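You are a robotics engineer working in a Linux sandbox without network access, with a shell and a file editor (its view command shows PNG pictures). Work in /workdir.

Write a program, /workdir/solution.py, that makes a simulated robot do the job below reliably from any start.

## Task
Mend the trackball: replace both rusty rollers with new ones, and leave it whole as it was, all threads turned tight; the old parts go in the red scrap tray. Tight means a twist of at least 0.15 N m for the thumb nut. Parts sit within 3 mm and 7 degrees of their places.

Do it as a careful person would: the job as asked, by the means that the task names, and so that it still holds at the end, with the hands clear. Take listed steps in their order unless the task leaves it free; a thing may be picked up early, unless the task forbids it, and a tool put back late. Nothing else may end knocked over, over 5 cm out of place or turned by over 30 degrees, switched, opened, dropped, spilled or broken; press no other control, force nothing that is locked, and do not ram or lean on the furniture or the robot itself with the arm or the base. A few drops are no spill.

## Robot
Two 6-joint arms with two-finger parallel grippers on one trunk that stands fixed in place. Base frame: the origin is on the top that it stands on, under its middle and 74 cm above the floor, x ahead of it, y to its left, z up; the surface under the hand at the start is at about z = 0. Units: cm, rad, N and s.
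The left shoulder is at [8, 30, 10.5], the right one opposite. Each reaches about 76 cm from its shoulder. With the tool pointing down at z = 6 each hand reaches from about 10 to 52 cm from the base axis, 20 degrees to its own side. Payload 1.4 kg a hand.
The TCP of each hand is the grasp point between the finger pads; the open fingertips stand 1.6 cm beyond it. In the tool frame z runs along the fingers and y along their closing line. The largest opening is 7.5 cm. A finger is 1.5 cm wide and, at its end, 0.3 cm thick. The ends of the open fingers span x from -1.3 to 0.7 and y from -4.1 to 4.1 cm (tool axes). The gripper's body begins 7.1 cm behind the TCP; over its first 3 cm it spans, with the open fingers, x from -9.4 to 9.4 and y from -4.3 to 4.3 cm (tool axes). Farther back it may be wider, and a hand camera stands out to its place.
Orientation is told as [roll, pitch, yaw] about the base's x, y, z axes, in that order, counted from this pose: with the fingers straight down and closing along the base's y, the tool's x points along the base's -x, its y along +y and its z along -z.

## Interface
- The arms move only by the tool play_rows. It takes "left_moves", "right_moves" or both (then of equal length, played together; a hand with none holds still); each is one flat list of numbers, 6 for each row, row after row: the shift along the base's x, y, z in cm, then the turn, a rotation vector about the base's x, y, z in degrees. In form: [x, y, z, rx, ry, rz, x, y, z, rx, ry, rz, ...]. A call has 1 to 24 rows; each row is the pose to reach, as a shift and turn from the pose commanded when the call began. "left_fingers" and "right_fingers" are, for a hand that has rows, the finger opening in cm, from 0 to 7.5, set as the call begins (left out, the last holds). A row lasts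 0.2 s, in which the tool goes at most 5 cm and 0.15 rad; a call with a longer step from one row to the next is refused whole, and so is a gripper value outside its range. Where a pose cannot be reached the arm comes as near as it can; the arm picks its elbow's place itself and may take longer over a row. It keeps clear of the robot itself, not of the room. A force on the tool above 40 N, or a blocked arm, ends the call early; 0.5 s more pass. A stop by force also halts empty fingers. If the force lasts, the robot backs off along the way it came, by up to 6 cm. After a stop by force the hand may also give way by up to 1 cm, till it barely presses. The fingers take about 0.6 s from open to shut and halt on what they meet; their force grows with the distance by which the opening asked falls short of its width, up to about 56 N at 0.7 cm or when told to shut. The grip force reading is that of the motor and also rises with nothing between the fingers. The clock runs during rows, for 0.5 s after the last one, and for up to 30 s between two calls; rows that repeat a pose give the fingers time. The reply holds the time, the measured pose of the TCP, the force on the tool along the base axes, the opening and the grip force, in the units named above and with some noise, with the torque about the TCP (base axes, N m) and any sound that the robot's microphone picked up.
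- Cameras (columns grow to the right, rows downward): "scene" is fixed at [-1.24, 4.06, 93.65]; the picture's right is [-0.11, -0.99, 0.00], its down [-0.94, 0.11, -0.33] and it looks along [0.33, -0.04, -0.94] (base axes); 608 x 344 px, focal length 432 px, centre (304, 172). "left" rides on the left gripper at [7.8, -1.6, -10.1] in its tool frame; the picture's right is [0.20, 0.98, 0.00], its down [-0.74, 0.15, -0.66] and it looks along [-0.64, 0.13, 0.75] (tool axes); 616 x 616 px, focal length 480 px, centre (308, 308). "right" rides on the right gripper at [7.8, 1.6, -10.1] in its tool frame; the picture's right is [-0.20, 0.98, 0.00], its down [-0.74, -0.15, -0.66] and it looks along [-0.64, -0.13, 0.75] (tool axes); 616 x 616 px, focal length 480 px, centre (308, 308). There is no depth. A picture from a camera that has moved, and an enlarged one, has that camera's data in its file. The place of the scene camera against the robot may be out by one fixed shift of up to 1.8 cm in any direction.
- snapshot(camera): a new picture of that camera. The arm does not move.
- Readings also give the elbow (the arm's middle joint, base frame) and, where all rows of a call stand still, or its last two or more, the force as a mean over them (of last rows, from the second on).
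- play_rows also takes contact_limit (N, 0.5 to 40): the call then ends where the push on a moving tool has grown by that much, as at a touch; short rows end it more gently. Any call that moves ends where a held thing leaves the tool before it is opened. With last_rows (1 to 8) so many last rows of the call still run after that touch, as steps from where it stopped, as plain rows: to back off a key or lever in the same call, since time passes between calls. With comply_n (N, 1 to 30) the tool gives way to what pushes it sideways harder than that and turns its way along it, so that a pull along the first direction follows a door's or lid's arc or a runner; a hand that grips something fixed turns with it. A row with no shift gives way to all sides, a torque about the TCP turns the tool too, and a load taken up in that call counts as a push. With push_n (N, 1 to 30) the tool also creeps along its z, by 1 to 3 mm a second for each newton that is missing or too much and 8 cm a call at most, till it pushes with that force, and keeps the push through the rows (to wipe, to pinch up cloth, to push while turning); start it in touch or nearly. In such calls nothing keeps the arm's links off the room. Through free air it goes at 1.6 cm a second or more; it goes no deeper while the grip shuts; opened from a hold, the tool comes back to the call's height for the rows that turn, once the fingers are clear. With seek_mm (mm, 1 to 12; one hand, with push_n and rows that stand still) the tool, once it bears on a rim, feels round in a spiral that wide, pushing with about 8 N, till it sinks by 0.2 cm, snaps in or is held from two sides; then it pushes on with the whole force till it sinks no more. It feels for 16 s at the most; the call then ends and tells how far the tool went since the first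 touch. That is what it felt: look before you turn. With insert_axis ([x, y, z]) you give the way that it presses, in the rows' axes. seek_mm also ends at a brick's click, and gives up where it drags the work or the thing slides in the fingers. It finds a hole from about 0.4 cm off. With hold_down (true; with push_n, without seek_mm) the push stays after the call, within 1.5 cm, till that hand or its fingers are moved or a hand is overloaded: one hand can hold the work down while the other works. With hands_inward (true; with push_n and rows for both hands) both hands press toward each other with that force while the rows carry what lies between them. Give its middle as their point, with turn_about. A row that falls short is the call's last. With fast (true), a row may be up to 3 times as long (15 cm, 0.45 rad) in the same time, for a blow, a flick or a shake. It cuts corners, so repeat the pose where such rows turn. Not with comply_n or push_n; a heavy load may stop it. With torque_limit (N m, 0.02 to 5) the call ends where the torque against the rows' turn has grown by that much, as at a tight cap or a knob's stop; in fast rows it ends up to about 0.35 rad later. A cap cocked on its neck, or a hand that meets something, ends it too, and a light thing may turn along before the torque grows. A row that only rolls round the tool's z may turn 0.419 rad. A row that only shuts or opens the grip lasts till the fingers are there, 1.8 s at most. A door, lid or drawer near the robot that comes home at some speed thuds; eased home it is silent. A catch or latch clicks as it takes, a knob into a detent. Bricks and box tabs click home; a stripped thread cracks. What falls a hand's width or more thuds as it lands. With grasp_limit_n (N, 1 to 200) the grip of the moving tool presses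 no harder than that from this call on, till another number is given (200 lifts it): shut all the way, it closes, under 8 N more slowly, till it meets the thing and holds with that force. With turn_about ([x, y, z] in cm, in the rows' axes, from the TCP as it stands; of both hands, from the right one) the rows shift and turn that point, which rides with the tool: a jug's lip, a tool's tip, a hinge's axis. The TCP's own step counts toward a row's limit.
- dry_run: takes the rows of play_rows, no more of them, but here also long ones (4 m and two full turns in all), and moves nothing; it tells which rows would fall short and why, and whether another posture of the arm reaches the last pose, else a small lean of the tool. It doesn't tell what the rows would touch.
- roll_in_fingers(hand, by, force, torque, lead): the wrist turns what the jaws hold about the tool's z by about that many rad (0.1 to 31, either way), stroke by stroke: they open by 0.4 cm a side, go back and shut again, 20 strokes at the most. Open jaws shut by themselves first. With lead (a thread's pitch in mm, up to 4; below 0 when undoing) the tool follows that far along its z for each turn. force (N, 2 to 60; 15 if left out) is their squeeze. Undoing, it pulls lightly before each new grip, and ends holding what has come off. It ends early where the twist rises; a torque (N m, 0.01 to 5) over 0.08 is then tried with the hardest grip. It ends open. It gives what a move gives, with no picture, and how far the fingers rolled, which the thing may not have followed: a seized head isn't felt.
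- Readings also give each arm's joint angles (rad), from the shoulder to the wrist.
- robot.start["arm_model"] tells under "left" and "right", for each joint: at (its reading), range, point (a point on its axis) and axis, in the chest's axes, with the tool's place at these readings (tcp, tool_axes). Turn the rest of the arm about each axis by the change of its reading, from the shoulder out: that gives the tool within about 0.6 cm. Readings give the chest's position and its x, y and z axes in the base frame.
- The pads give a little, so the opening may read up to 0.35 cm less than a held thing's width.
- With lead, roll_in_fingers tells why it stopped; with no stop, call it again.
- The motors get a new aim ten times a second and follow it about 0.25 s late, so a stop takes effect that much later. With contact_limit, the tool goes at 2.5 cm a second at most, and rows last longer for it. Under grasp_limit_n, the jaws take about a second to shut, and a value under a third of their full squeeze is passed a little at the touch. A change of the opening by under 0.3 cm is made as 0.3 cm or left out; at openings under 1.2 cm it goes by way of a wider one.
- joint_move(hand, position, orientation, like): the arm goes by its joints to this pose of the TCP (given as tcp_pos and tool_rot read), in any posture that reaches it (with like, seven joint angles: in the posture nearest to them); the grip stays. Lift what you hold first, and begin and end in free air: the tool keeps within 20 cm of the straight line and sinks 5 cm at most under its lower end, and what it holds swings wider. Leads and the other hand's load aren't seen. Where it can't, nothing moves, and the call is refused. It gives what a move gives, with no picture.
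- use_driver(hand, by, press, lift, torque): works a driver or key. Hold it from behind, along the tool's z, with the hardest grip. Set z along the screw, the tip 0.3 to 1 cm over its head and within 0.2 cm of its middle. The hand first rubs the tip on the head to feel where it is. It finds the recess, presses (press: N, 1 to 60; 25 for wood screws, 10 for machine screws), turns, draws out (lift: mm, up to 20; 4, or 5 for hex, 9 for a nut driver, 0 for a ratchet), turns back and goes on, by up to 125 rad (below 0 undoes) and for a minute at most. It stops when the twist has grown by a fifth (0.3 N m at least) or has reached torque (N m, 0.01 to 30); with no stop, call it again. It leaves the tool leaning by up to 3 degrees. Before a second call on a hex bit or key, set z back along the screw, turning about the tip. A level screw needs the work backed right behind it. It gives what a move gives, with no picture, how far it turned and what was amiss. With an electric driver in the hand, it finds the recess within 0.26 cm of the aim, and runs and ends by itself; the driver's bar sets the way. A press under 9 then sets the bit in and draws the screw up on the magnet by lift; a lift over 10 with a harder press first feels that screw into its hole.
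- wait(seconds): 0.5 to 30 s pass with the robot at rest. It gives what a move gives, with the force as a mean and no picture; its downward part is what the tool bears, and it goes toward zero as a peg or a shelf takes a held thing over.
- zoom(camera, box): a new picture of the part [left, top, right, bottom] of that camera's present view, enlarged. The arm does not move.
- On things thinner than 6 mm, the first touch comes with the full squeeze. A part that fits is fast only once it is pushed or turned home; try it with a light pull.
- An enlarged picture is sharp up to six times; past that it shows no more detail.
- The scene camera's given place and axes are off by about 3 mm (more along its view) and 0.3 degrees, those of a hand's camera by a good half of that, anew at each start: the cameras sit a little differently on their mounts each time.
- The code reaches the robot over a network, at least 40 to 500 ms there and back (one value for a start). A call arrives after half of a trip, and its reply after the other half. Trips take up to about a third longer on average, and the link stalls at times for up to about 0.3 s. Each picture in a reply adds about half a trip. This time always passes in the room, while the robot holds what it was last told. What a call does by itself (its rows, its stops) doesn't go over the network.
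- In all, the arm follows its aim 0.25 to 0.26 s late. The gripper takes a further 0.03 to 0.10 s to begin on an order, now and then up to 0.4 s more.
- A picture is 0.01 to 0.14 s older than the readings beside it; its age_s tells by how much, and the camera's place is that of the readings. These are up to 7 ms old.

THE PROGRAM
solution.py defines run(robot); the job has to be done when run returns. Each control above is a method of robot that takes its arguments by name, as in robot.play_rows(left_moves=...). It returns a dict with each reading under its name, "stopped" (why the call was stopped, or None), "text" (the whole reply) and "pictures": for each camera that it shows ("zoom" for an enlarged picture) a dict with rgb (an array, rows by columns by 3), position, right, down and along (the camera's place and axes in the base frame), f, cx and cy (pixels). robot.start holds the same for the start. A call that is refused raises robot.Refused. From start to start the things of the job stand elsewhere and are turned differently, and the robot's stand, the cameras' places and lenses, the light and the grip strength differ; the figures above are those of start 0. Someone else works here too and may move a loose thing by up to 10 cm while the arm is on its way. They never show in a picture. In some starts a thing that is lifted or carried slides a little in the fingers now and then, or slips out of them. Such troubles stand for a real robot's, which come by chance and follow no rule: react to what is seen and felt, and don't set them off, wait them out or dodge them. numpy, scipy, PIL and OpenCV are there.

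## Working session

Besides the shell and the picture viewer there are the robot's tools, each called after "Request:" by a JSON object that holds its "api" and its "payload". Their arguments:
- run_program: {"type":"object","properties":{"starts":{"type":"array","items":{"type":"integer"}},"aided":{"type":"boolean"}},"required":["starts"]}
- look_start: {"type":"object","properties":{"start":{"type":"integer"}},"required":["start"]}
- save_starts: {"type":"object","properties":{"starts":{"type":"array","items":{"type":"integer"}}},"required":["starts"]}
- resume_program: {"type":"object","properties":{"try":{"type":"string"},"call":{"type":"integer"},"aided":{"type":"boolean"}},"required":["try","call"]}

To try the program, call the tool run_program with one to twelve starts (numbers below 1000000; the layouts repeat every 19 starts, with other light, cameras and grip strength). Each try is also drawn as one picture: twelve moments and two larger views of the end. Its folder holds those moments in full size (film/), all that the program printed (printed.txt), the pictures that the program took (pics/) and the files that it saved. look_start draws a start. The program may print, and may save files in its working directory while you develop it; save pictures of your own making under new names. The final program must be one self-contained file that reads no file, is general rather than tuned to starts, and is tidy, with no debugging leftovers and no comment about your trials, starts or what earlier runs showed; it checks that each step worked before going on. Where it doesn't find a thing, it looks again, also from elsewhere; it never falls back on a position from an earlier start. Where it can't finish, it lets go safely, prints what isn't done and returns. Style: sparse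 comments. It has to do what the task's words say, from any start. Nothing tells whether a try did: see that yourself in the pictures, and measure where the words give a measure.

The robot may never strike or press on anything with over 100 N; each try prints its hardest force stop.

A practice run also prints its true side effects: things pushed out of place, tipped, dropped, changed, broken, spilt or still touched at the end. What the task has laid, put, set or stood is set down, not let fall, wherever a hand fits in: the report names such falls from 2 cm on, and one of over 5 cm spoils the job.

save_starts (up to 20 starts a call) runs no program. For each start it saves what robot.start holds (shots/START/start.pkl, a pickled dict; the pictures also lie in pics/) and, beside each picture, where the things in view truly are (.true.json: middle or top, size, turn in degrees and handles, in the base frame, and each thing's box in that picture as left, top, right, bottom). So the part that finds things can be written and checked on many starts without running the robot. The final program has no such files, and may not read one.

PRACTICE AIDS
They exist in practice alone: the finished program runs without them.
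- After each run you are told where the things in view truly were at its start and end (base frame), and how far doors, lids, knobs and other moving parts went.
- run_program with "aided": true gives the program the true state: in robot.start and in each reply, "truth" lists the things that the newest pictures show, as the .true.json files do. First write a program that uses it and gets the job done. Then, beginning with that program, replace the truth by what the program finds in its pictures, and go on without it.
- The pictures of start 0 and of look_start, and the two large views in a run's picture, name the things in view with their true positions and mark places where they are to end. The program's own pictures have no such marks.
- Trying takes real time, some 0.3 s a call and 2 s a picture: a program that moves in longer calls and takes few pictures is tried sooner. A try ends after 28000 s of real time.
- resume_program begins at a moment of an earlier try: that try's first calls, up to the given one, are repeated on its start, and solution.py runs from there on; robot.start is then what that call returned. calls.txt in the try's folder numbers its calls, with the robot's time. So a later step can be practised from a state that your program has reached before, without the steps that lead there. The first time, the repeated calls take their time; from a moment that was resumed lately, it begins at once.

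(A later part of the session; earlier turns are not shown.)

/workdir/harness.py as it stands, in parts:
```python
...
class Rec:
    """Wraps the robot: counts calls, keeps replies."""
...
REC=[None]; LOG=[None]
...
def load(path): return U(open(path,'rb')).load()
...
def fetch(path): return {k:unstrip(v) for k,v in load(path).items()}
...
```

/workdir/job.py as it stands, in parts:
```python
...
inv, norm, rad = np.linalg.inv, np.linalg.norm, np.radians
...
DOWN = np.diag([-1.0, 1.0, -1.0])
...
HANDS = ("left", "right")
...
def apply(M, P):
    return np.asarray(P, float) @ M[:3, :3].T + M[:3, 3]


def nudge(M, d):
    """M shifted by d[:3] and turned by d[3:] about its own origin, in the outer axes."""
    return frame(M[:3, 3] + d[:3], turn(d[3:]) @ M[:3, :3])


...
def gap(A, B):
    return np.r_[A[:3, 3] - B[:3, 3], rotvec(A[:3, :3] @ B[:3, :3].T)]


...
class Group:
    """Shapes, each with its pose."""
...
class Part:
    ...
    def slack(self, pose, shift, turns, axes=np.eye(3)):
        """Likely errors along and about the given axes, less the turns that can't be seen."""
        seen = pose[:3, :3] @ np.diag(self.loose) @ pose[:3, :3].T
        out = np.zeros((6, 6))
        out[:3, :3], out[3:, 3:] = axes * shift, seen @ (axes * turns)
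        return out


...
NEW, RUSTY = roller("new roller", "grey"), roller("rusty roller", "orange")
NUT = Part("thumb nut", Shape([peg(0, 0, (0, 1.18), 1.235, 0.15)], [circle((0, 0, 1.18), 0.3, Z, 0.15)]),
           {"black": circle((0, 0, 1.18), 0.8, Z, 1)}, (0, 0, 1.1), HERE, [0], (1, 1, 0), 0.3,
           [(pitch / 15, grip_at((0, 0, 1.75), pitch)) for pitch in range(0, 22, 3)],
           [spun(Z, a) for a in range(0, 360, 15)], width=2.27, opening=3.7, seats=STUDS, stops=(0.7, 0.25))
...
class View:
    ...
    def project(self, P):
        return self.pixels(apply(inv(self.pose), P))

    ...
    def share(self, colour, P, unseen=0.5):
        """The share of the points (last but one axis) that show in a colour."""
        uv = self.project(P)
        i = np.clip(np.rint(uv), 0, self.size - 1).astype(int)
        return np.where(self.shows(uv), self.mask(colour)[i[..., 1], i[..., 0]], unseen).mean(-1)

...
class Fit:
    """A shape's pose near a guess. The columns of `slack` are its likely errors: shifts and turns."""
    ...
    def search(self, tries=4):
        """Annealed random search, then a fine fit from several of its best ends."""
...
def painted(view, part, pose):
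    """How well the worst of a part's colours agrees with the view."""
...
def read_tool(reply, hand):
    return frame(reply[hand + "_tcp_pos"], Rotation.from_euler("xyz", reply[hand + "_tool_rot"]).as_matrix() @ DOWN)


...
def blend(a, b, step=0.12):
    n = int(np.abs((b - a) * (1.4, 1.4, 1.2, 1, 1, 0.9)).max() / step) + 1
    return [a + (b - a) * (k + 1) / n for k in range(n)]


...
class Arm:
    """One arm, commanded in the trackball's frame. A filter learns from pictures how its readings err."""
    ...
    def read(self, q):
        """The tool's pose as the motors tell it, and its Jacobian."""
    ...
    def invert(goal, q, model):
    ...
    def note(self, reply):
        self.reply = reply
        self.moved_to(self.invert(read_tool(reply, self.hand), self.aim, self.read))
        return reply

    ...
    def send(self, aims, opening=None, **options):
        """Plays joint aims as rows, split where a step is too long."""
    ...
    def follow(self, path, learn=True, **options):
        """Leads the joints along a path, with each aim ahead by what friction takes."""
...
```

View /workdir/v/b.png

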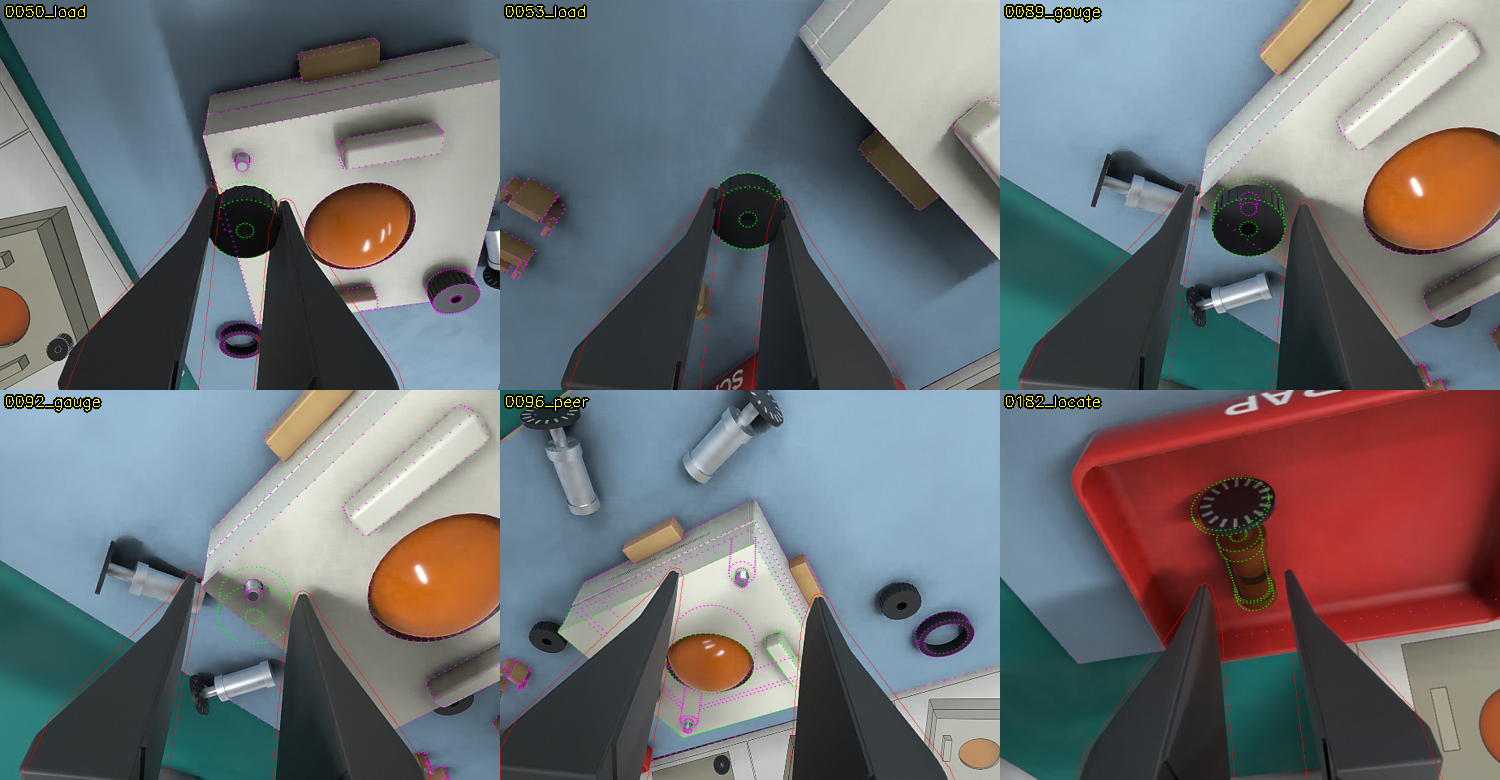

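View /workdir/v/a.png

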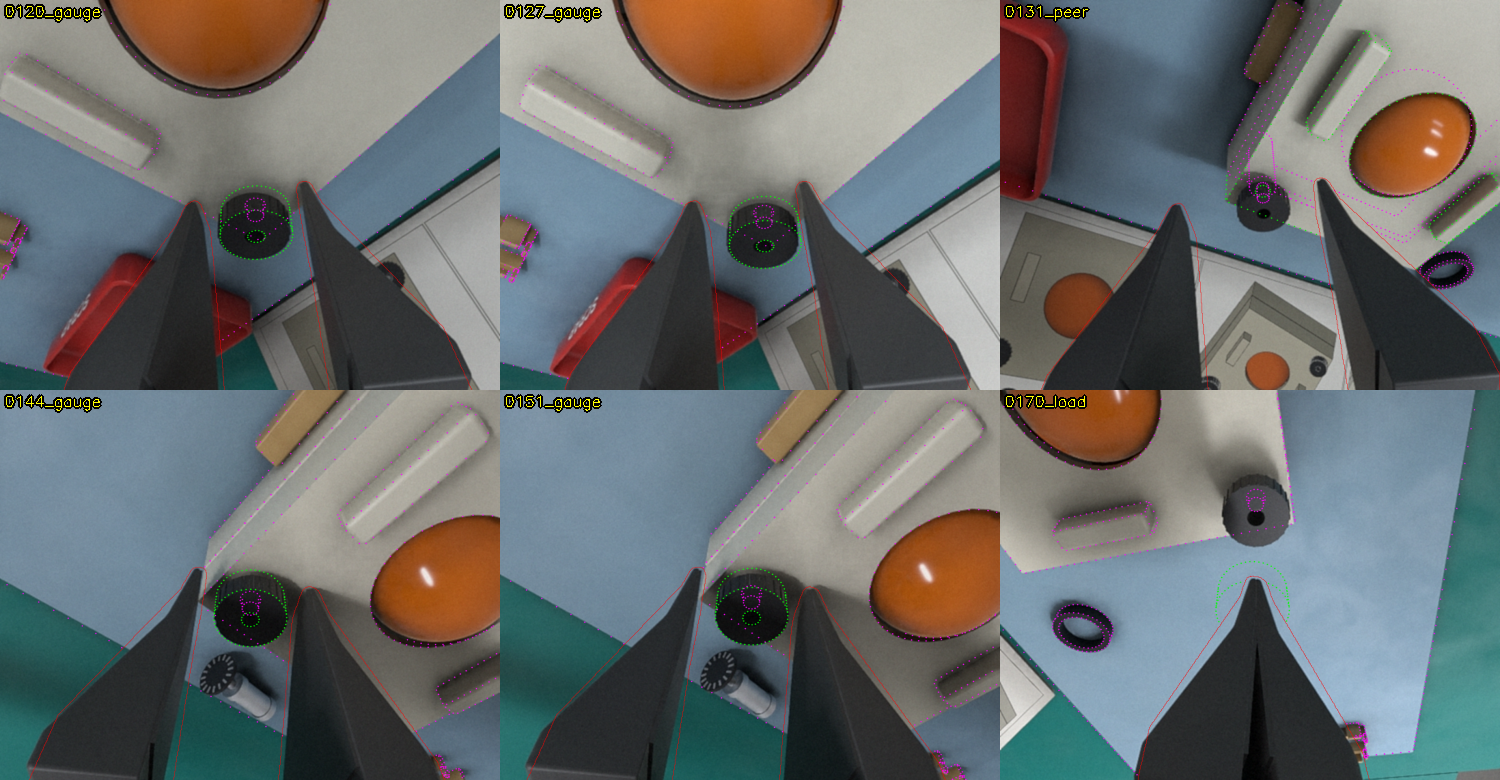

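```bash
cd /workdir; cat > lg.py <<'E'
import sys,glob,pickle,numpy as np
np.set_printoptions(precision=2,suppress=True,linewidth=190)
L=pickle.load(open(glob.glob('/workdir/runs/'+sys.argv[1]+'*/log.pkl')[0],'rb'))
for n,name,kw,r in L:
    if int(sys.argv[2])<=n<=int(sys.argv[3]) and name=='play_rows':
        h='left' if 'left_moves' in kw else 'right'; m=np.reshape(kw[h+'_moves'],(-1,6))
        print(n,h[0],len(m),m[-1],'->',r[h+'_tcp_pos'],np.round(np.array(r[h+'_joint angles'])[[0,1,3,4,5,6]]*1000).astype(int),r[h+'_wrist_force'],r[h+'_ft_torque'][2],r[h+'_width'])
E
python lg.py 012_start7 155 172; python lg.py 012_start11 18 28
cat > t5.py <<'E'
from harness import *
from job import *
import glob
for f in sorted(glob.glob('runs/012*/k*_gauge.pkl'))[::4]+['runs/012_start3/k0127_gauge.pkl']:
    d=fetch(f); v=d['view']; M=d['items'][0][1]; uv=np.rint(v.project(apply(M,NUT.paints['black']))).astype(int)
    r,g,b=np.moveaxis(2*np.log(v.tone),2,0); r,b=r-g,b-g
    blue=(r<-.06)&(r>-.33)&(b>.01)&(b<.28)&(g>4.2)&(v.free>0)
    print(f[9:24],np.array([np.median(c[uv[:,1],uv[:,0]]) for c in (r,g,b)]),np.array([np.median(c[blue]) for c in (r,g,b)]),'%.2f'%painted(v,NUT,M))
E
python t5.py
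```

```text
155 r 15 [ 5.03  2.09 -4.99  3.61 -8.13 80.  ] -> [34.7, 6.6, 8.82] [ 911  906  646 1473 1429 -644] [-5.2, -6.2, -2.9] -0.02 2.82
157 r 4 [-0.05  0.02 -1.86  0.52 -0.95  0.43] -> [34.67, 6.76, 6.23] [ 916  878  801 1347 1431 -648] [4.4, 6.4, 2.0] -0.05 2.82
159 r 2 [-0.19  0.06 -1.43  0.37  0.5  -0.65] -> [34.51, 6.75, 4.76] [ 918  860  890 1274 1431 -644] [1.3, 0.4, 0.4] 0.02 2.82
160 r 1 [ 0.43 -0.12 -0.46 -0.66 -0.58 -0.15] -> [34.74, 6.78, 4.74] [ 916  860  890 1267 1440 -644] [-2.2, -2.6, -0.9] 0.0 2.82
161 r 1 [-0.27 -0.08 -0.02 -0.18  0.75  0.13] -> [34.7, 6.8, 4.74] [ 916  860  890 1267 1436 -644] [0.3, 0.9, 0.8] 0.03 2.82
163 r 1 [ 0.22 -0.05 -0.58  0.42  0.08  0.19] -> [34.65, 6.75, 4.02] [ 915  860  918 1243 1429 -648] [-5.2, -6.2, -2.1] -0.09 2.82
164 r 1 [-0.09  0.22  0.39  0.28 -0.1  -0.11] -> [34.74, 6.81, 4.43] [ 915  860  904 1253 1429 -648] [4.9, 4.8, 1.3] -0.01 2.82
165 r 1 [-0.11 -0.08 -0.34 -0.17  0.46  0.01] -> [34.69, 6.87, 4.26] [ 915  860  909 1248 1428 -648] [-0.5, -1.0, 0.1] -0.03 2.82
166 r 1 [ 0.15 -0.15  0.08 -0.53 -0.61 -0.1 ] -> [34.73, 6.67, 4.27] [ 913  860  909 1255 1431 -648] [0.6, 0.8, -0.5] -0.03 2.82
167 r 1 [-0.01  0.25 -0.    0.84  0.38  0.02] -> [34.72, 6.81, 4.24] [ 913  862  909 1250 1422 -648] [-4.9, -4.6, -1.8] -0.06 2.82
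168 r 1 [-0.14 -0.13 -0.02 -0.93 -0.54  0.32] -> [34.63, 6.79, 4.23] [ 916  860  913 1250 1431 -648] [3.2, 4.3, 1.9] -0.02 2.82
169 r 2 [0. 0. 0. 0. 0. 0.] -> [34.56, 6.69, 3.9] [ 918  859  927 1239 1435 -648] [0.7, 0.6, -0.5] 0.08 1.47
170 r 3 [ 0.03 -0.13  0.27 -0.43  0.41 -0.21] -> [34.56, 6.69, 4.59] [ 916  860  899 1269 1433 -648] [3.9, 3.0, 0.5] 0.0 1.32
171 r 2 [ 0.04 -0.06  1.55 -0.19 -0.17 -0.38] -> [34.59, 6.61, 6.14] [ 916  873  812 1346 1436 -646] [-7.4, -10.0, -3.7] 0.07 1.29
18 r 18 [ 21.29  21.94  -2.99   0.22   2.37 -80.62] -> [41.11, -7.24, 10.86] [ 487  565 1155 1438 1607 1765] [-5.0, -3.7, -2.8] 0.05 3.7
20 r 5 [-0.28  0.17 -2.77  0.54  0.46  0.9 ] -> [40.95, -7.1, 8.03] [ 490  562 1276 1325 1604 1761] [6.7, 3.8, 5.0] -0.02 3.7
21 r 12 [   0.74   -0.13    0.63   -1.77    1.41 -142.73] -> [41.46, -6.95, 8.07] [  648   555  1278  1319  1499 -1871] [-0.1, -0.4, 0.8] -0.06 2.16
22 r 11 [ -0.59   0.18   0.13   0.67  -2.54 141.99] -> [40.72, -6.7, 8.09] [ 494  559 1281 1319 1587 1756] [8.0, 5.1, 2.6] 0.05 3.66
24 r 12 [   0.71   -0.35   -0.03   -0.59    2.61 -142.35] -> [42.05, -7.46, 8.07] [  637   562  1271  1319  1518 -1878] [7.5, 5.8, 3.4] -0.08 2.21
25 r 11 [ -0.66   0.28   0.09   0.64  -2.65 142.23] -> [41.03, -6.82, 8.05] [ 490  567 1269 1323 1592 1761] [7.6, 3.2, 1.6] 0.08 3.71
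26 r 12 [   0.61   -0.17   -0.03   -0.61    2.67 -142.03] -> [41.84, -7.18, 8.09] [  644   559  1276  1314  1517 -1868] [7.5, 5.0, 2.2] -0.07 2.27
27 r 11 [ -0.61   0.17   0.09   0.61  -2.68 142.03] -> [40.97, -6.81, 8.11] [ 494  565 1267 1326 1599 1759] [3.0, 2.1, 0.9] 0.02 3.66
28 r 12 [   0.61   -0.17   -0.03   -0.61    2.68 -142.03] -> [41.83, -7.24, 8.06] [  642   564  1267  1323  1515 -1869] [1.8, 1.9, 0.9] -0.06 2.32
start11/k0019_g [0.04 3.76 0.02] [-0.16  4.86  0.09] 1.00
start11/k0042_g [0.04 3.53 0.02] [-0.16  4.84  0.09] 1.00
start13/k0028_g [-0.01  3.29  0.01] [-0.18  4.85  0.1 ] 1.00
start13/k0046_g [-0.01  3.38  0.  ] [-0.18  4.89  0.1 ] 1.00
start3/k0040_ga [-0.01  3.39  0.05] [-0.21  4.75  0.14] 1.00
start3/k0068_ga [-0.01  3.44  0.05] [-0.21  4.77  0.14] 1.00
start3/k0097_ga [-0.02  3.71  0.05] [-0.2   4.86  0.13] 1.00
start3/k0127_ga [-0.03  3.69  0.05] [-0.2   4.96  0.13] 1.00
start3/k0158_ga [-0.    3.15  0.03] [-0.17  4.98  0.11] 1.00
start7/k0021_ga [-0.03  3.27  0.05] [-0.2   4.91  0.13] 1.00
start7/k0041_ga [-0.03  3.29  0.04] [-0.2   4.91  0.13] 1.00
start7/k0076_ga [-0.03  3.36  0.04] [-0.2   5.12  0.12] 1.00
start7/k0092_ga [-0.02  4.78 -0.05] [-0.2   5.14  0.12] 0.19
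start3/k0127_ga [-0.03  3.69  0.05] [-0.2   4.96  0.13] 1.00
```

```bash
cd /workdir; cat > t6.py <<'E'
from harness import *
from job import *
for run,s in (('012_start7',7),('012_start3',3)):
  L=pickle.load(open(f'runs/{run}/log.pkl','rb'))
  class R: start=pickle.load(open(f'/workdir/shots/{s}/start.pkl','rb'))
  for h in HANDS:
    a=Arm(R,h); D_=[];T=[];N=[]; q=a.q
    for n,name,kw,r in L:
        if name=='play_rows' and h+'_moves' in kw:
            M0=a.read(a.aim)[0]
            for m in np.reshape(kw[h+'_moves'],(-1,6)): a.aim=a.invert(nudge(M0,np.r_[m[:3],rad(m[3:])]),a.aim,a.read)
            q=a.invert(read_tool(r,h),a.aim,a.read)
            if r['stopped']: a.aim=q; N.append(-n); D_.append(0*q); T.append(0*q); continue
            J=a.read(q)[1]; D_.append(a.aim-q); T.append(J.T@np.r_[np.array(r[h+'_wrist_force'])/100,r[h+'_ft_torque']]); N.append(n)
    D_,T,N=np.array(D_),np.array(T),np.array(N); k=np.argmax(N<0) if (N<0).any() else len(N)
    print(run,h,k,len(N))
    for j in range(6):
        p=np.polyfit(T[:k,j],D_[:k,j],1); res=D_[:,j]-np.polyval(p,T[:,j])
        print('  j%d K=%.1f off=%.1f res=%.1f sd=%.1f mean=%.1f'%(j,-1/p[0],p[1]*1e3,res[:k].std()*1e3,D_[:k,j].std()*1e3,D_[:k,j].mean()*1e3),'after stop %.1f'%(np.median(res[k+1:k+20])*1e3) if k<len(N) else '')
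E
python t6.py; python - <<'E'
from harness import *
from job import *
d=fetch('runs/012_start7/k0182_locate.pkl'); v=d['view']; M=d['items'][0][1]; v.screens=Group([])
f=Fit([v],RUSTY.shape,M,RUSTY.slack(M,(.35,.35,.25),np.array([.07,.07,.1]))).search(); print(f.quality,gap(f.pose,M),[(c,v.share(c,apply(f.pose,P))) for c,P in RUSTY.paints.items()])
r,g,b=np.moveaxis(2*np.log(v.tone),2,0); r,b=r-g,b-g
for c,P in RUSTY.paints.items():
    uv=np.rint(v.project(apply(f.pose,P))).astype(int); print(c,[np.percentile(x[uv[:,1],uv[:,0]],[10,50,90]) for x in (r,g,b)])
print(r[250,400],g[250,400],b[250,400])
E
grep spot runs/012_start7/trace.txt | tail -3
```

```text
012_start7 left 106 106
  j0 K=255.2 off=-0.1 res=3.3 sd=3.5 mean=-0.1 
  j1 K=-161.2 off=-6.1 res=10.3 sd=11.0 mean=-6.6 
  j2 K=173.3 off=-0.0 res=6.9 sd=10.5 mean=3.0 
  j3 K=-584.9 off=0.7 res=7.1 sd=7.3 mean=0.0 
  j4 K=399.3 off=-0.2 res=5.3 sd=5.3 mean=-0.2 
  j5 K=-30.2 off=-0.2 res=6.2 sd=7.7 mean=-0.8 
012_start7 right 41 41
  j0 K=257.2 off=-0.4 res=2.7 sd=2.9 mean=-0.4 
  j1 K=-354.4 off=0.1 res=8.7 sd=9.0 mean=0.2 
  j2 K=195.7 off=-3.3 res=9.2 sd=11.2 mean=-3.2 
  j3 K=-783.4 off=1.2 res=6.7 sd=6.9 mean=1.2 
  j4 K=101.8 off=-1.4 res=3.5 sd=3.7 mean=-1.5 
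  j5 K=201.1 off=-1.7 res=4.7 sd=4.7 mean=-1.7 
012_start3 left 24 88
  j0 K=478.5 off=5.4 res=2.3 sd=2.4 mean=5.5 after stop -4.0
  j1 K=-255.0 off=-10.9 res=8.0 sd=8.1 mean=-12.8 after stop 1.1
  j2 K=886.4 off=11.4 res=4.5 sd=4.6 mean=13.3 after stop -13.9
  j3 K=480.5 off=-10.8 res=3.9 sd=4.0 mean=-8.4 after stop 12.0
  j4 K=359.2 off=2.9 res=2.9 sd=2.9 mean=2.8 after stop -0.3
  j5 K=-14.3 off=3.0 res=6.8 sd=13.0 mean=2.4 after stop -2.8
012_start3 right 78 104
  j0 K=-1584.3 off=-0.4 res=2.7 sd=2.7 mean=-0.4 after stop 4.0
  j1 K=160.5 off=-3.4 res=10.1 sd=13.1 mean=11.2 after stop -2.2
  j2 K=310.1 off=16.3 res=11.4 sd=12.6 mean=23.1 after stop -25.2
  j3 K=110.7 off=3.8 res=38.3 sd=40.1 mean=12.2 after stop -9.5
  j4 K=-1942.8 off=4.1 res=4.1 sd=4.1 mean=4.1 after stop -0.5
  j5 K=-66.7 off=-8.6 res=9.1 sd=9.9 mean=-7.5 after stop 8.6
0.7110831317385337 [ 0.01  0.18  0.01 -0.    0.   -0.01] [('black', np.float64(0.09375)), ('orange', np.float64(0.8125))]
black [array([0.4 , 0.57, 0.64]), array([3.07, 3.16, 3.36]), array([0.03, 0.05, 0.07])]
orange [array([0.64, 0.76, 0.85]), array([3.44, 3.74, 3.92]), array([-0.77, -0.67, -0.15])]
1.1404815 3.9724183 -0.06426048
#199   spot rusty roller None 0.6s
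#201   spot rusty roller ('0.51/0.32', '(-0.93 5.51 3.01 y15)') 1.6s
    self.take(roller, self.tray_spots(roller))
```

```bash
cd /workdir; cat > solution.py <<'E'
import sys; sys.path.insert(0,'/workdir')
from harness import *
from job import *
def run(robot):
    R=REC[0]=Rec(robot)
    for h in HANDS:
        a=Arm(R,h)
        def test(tag):
            out=[]
            for s in (1,-1,1,-1):
                a.send([a.parked+s*.04*np.array([1,1,1,-1,1,1])-[0,0,0,.05,0,0]]); out.append(a.aim-a.q)
            print(h,tag,'mid',np.mean(out,0)*1e3,'half',(out[2]-out[3])*500)
        a.follow(blend(a.q,a.parked)); test('plain')
        for k in range(2):
            q=a.parked+(k-.5)*.1-[0,0,0,.1,0,0]
            M=a.read(q)[0]; t=R.t
            r=R.joint_move(hand=h,position=M[:3,3].tolist(),orientation=Rotation.from_matrix(M[:3,:3]@DOWN).as_euler('xyz').tolist(),like=a.reply[h+'_joint angles'])
            a.aim=q; a.note(r); print('  jm',(q-a.q)*1e3,R.t-t); test('after')
    print(r['text'][:900])
E
```

```text
(no output)
```

Request:
{"api": "run_program", "payload": {"starts": [3]}}

```text
start 3: the program ran to its end; ended at 26 s after 30 calls; force stops 0; side effects: none; picture: runs/013_start3/film.png
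truly, at the start (base frame, cm): new roller middle [23.8, 1.6, 2.4], turned 78.0 degrees; new roller middle [25.5, -26.7, 2.4], turned -58.0 degrees; ball middle [36.3, 2.6, 4.9], turned -90.0 degrees; trackball cover middle [36.3, 2.6, 5.7], turned -90.0 degrees; thumb nut middle [31.3, 7.6, 6.9], turned -90.0 degrees; thumb nut middle [41.3, -2.4, 6.9], turned -90.0 degrees; red scrap tray top [44.8, -20.4, 1.8], turned 90.0 degrees; scrap tray middle [44.8, -20.4, 2.7], turned -90.0 degrees; trackball base middle [36.3, 2.6, 4.2], turned -90.0 degrees; trackball project board middle [36.3, 2.6, 1.6], turned -90.0 degrees; patch lead middle [25.5, 52.5, 0.3]; phono plug middle [34.8, 57.3, 0.6], turned -90.0 degrees; trackball leaflet middle [62.4, 3.5, 13.3], turned -91.0 degrees; phono plug middle [34.8, 61.5, 0.6], turned -90.0 degrees; patch lead middle [25.5, 59.4, 0.3]
truly, at the end (base frame, cm): new roller middle [23.8, 1.6, 2.4], turned 78.0 degrees; new roller middle [25.5, -26.7, 2.4], turned -58.0 degrees; ball middle [36.3, 2.6, 4.9], turned -90.0 degrees; trackball cover middle [36.3, 2.6, 5.7], turned -90.0 degrees; thumb nut middle [31.3, 7.6, 6.9], turned -90.0 degrees; thumb nut middle [41.3, -2.4, 6.9], turned -90.0 degrees; red scrap tray top [44.8, -20.4, 1.8], turned 90.0 degrees; scrap tray middle [44.8, -20.4, 2.7], turned -90.0 degrees; patch lead middle [25.5, 59.4, 0.3]; trackball base middle [36.3, 2.6, 4.2], turned -90.0 degrees; trackball project board middle [36.3, 2.6, 1.6], turned -90.0 degrees
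left plain mid [-0.35 -0.34  3.25 -4.24 -1.2  -3.06] half [ 3.52  5.18 13.62 -7.41  8.04  6.28]
  jm [ -1.47 -12.38  -5.86 -11.53  -3.01  -0.88] 0.8000000000000007
left after mid [ 0.83  3.85 -5.39  5.82 -1.87  0.85] half [ 7.25 11.14 10.02 -8.52  8.41  6.51]
  jm [ 7.41  8.56  8.86 -4.04  9.65 10.41] 0.7999999999999989
left after mid [-0.89 -5.53 -0.43 -1.73 -3.36 -0.09] half [ 5.    9.91  8.27 -5.05  7.63  4.23]
right plain mid [ 1.86 -6.47  4.8  -1.85 -0.47  0.42] half [ 6.86 11.93  3.92 -2.7   7.85  9.08]
  jm [ -5.9  -13.08  -4.57  -8.82 -10.13  -4.37] 0.8000000000000007
right after mid [-3.51 -5.04  0.18  6.55 -1.16 -2.46] half [ 9.43  6.09 12.35 -6.28  6.85 11.67]
  jm [ 9.57 12.34  7.88 -4.92  9.89  7.57] 0.8000000000000007
right after mid [-1.86 -2.12 -4.11 -0.89 -2.85 -1.08] half [ 5.    6.92 14.07 -9.73  7.17  3.26]
time: 23.0
left_tcp_pos: [25.89, 33.51, 16.2]
left_tool_rot: [-0.019, -0.082, 0.002]
left_wrist_force: [0.3, -0.4, -2.0]
left_ft_torque: [0.01, -0.01, -0.01]
left_width: 7.5
left_gripper_force: 0.0
left_joint angles: [-0.166, -0.161, 0.0, 1.815, 1.41, 1.538, -0.164]
left_elbow: [3.81, 29.61, 36.59]
right_tcp_pos: [25.31, -32.73, 13.3]
right_tool_rot: [-0.037, 0.038, -0.002]
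right_wrist_force: [0.7, -1.5, 2.9]
right_ft_torque: [0.11, 0.07, 0.07]
right_width: 7.5
right_gripper_force: 0.1
right_joint angles: [-0.087, -0.094, 0.0, 1.892, 1.379, 1.611, -0.086]
right_elbow: [5.52, -30.01, 36.81]
chest position: [-0.0, 0.01, 10.49]
chest axes: [[1.0, 0.0, 0.0], [0.0, 1.0, 0.0], [0.0, 0.0, 1.0]]
```

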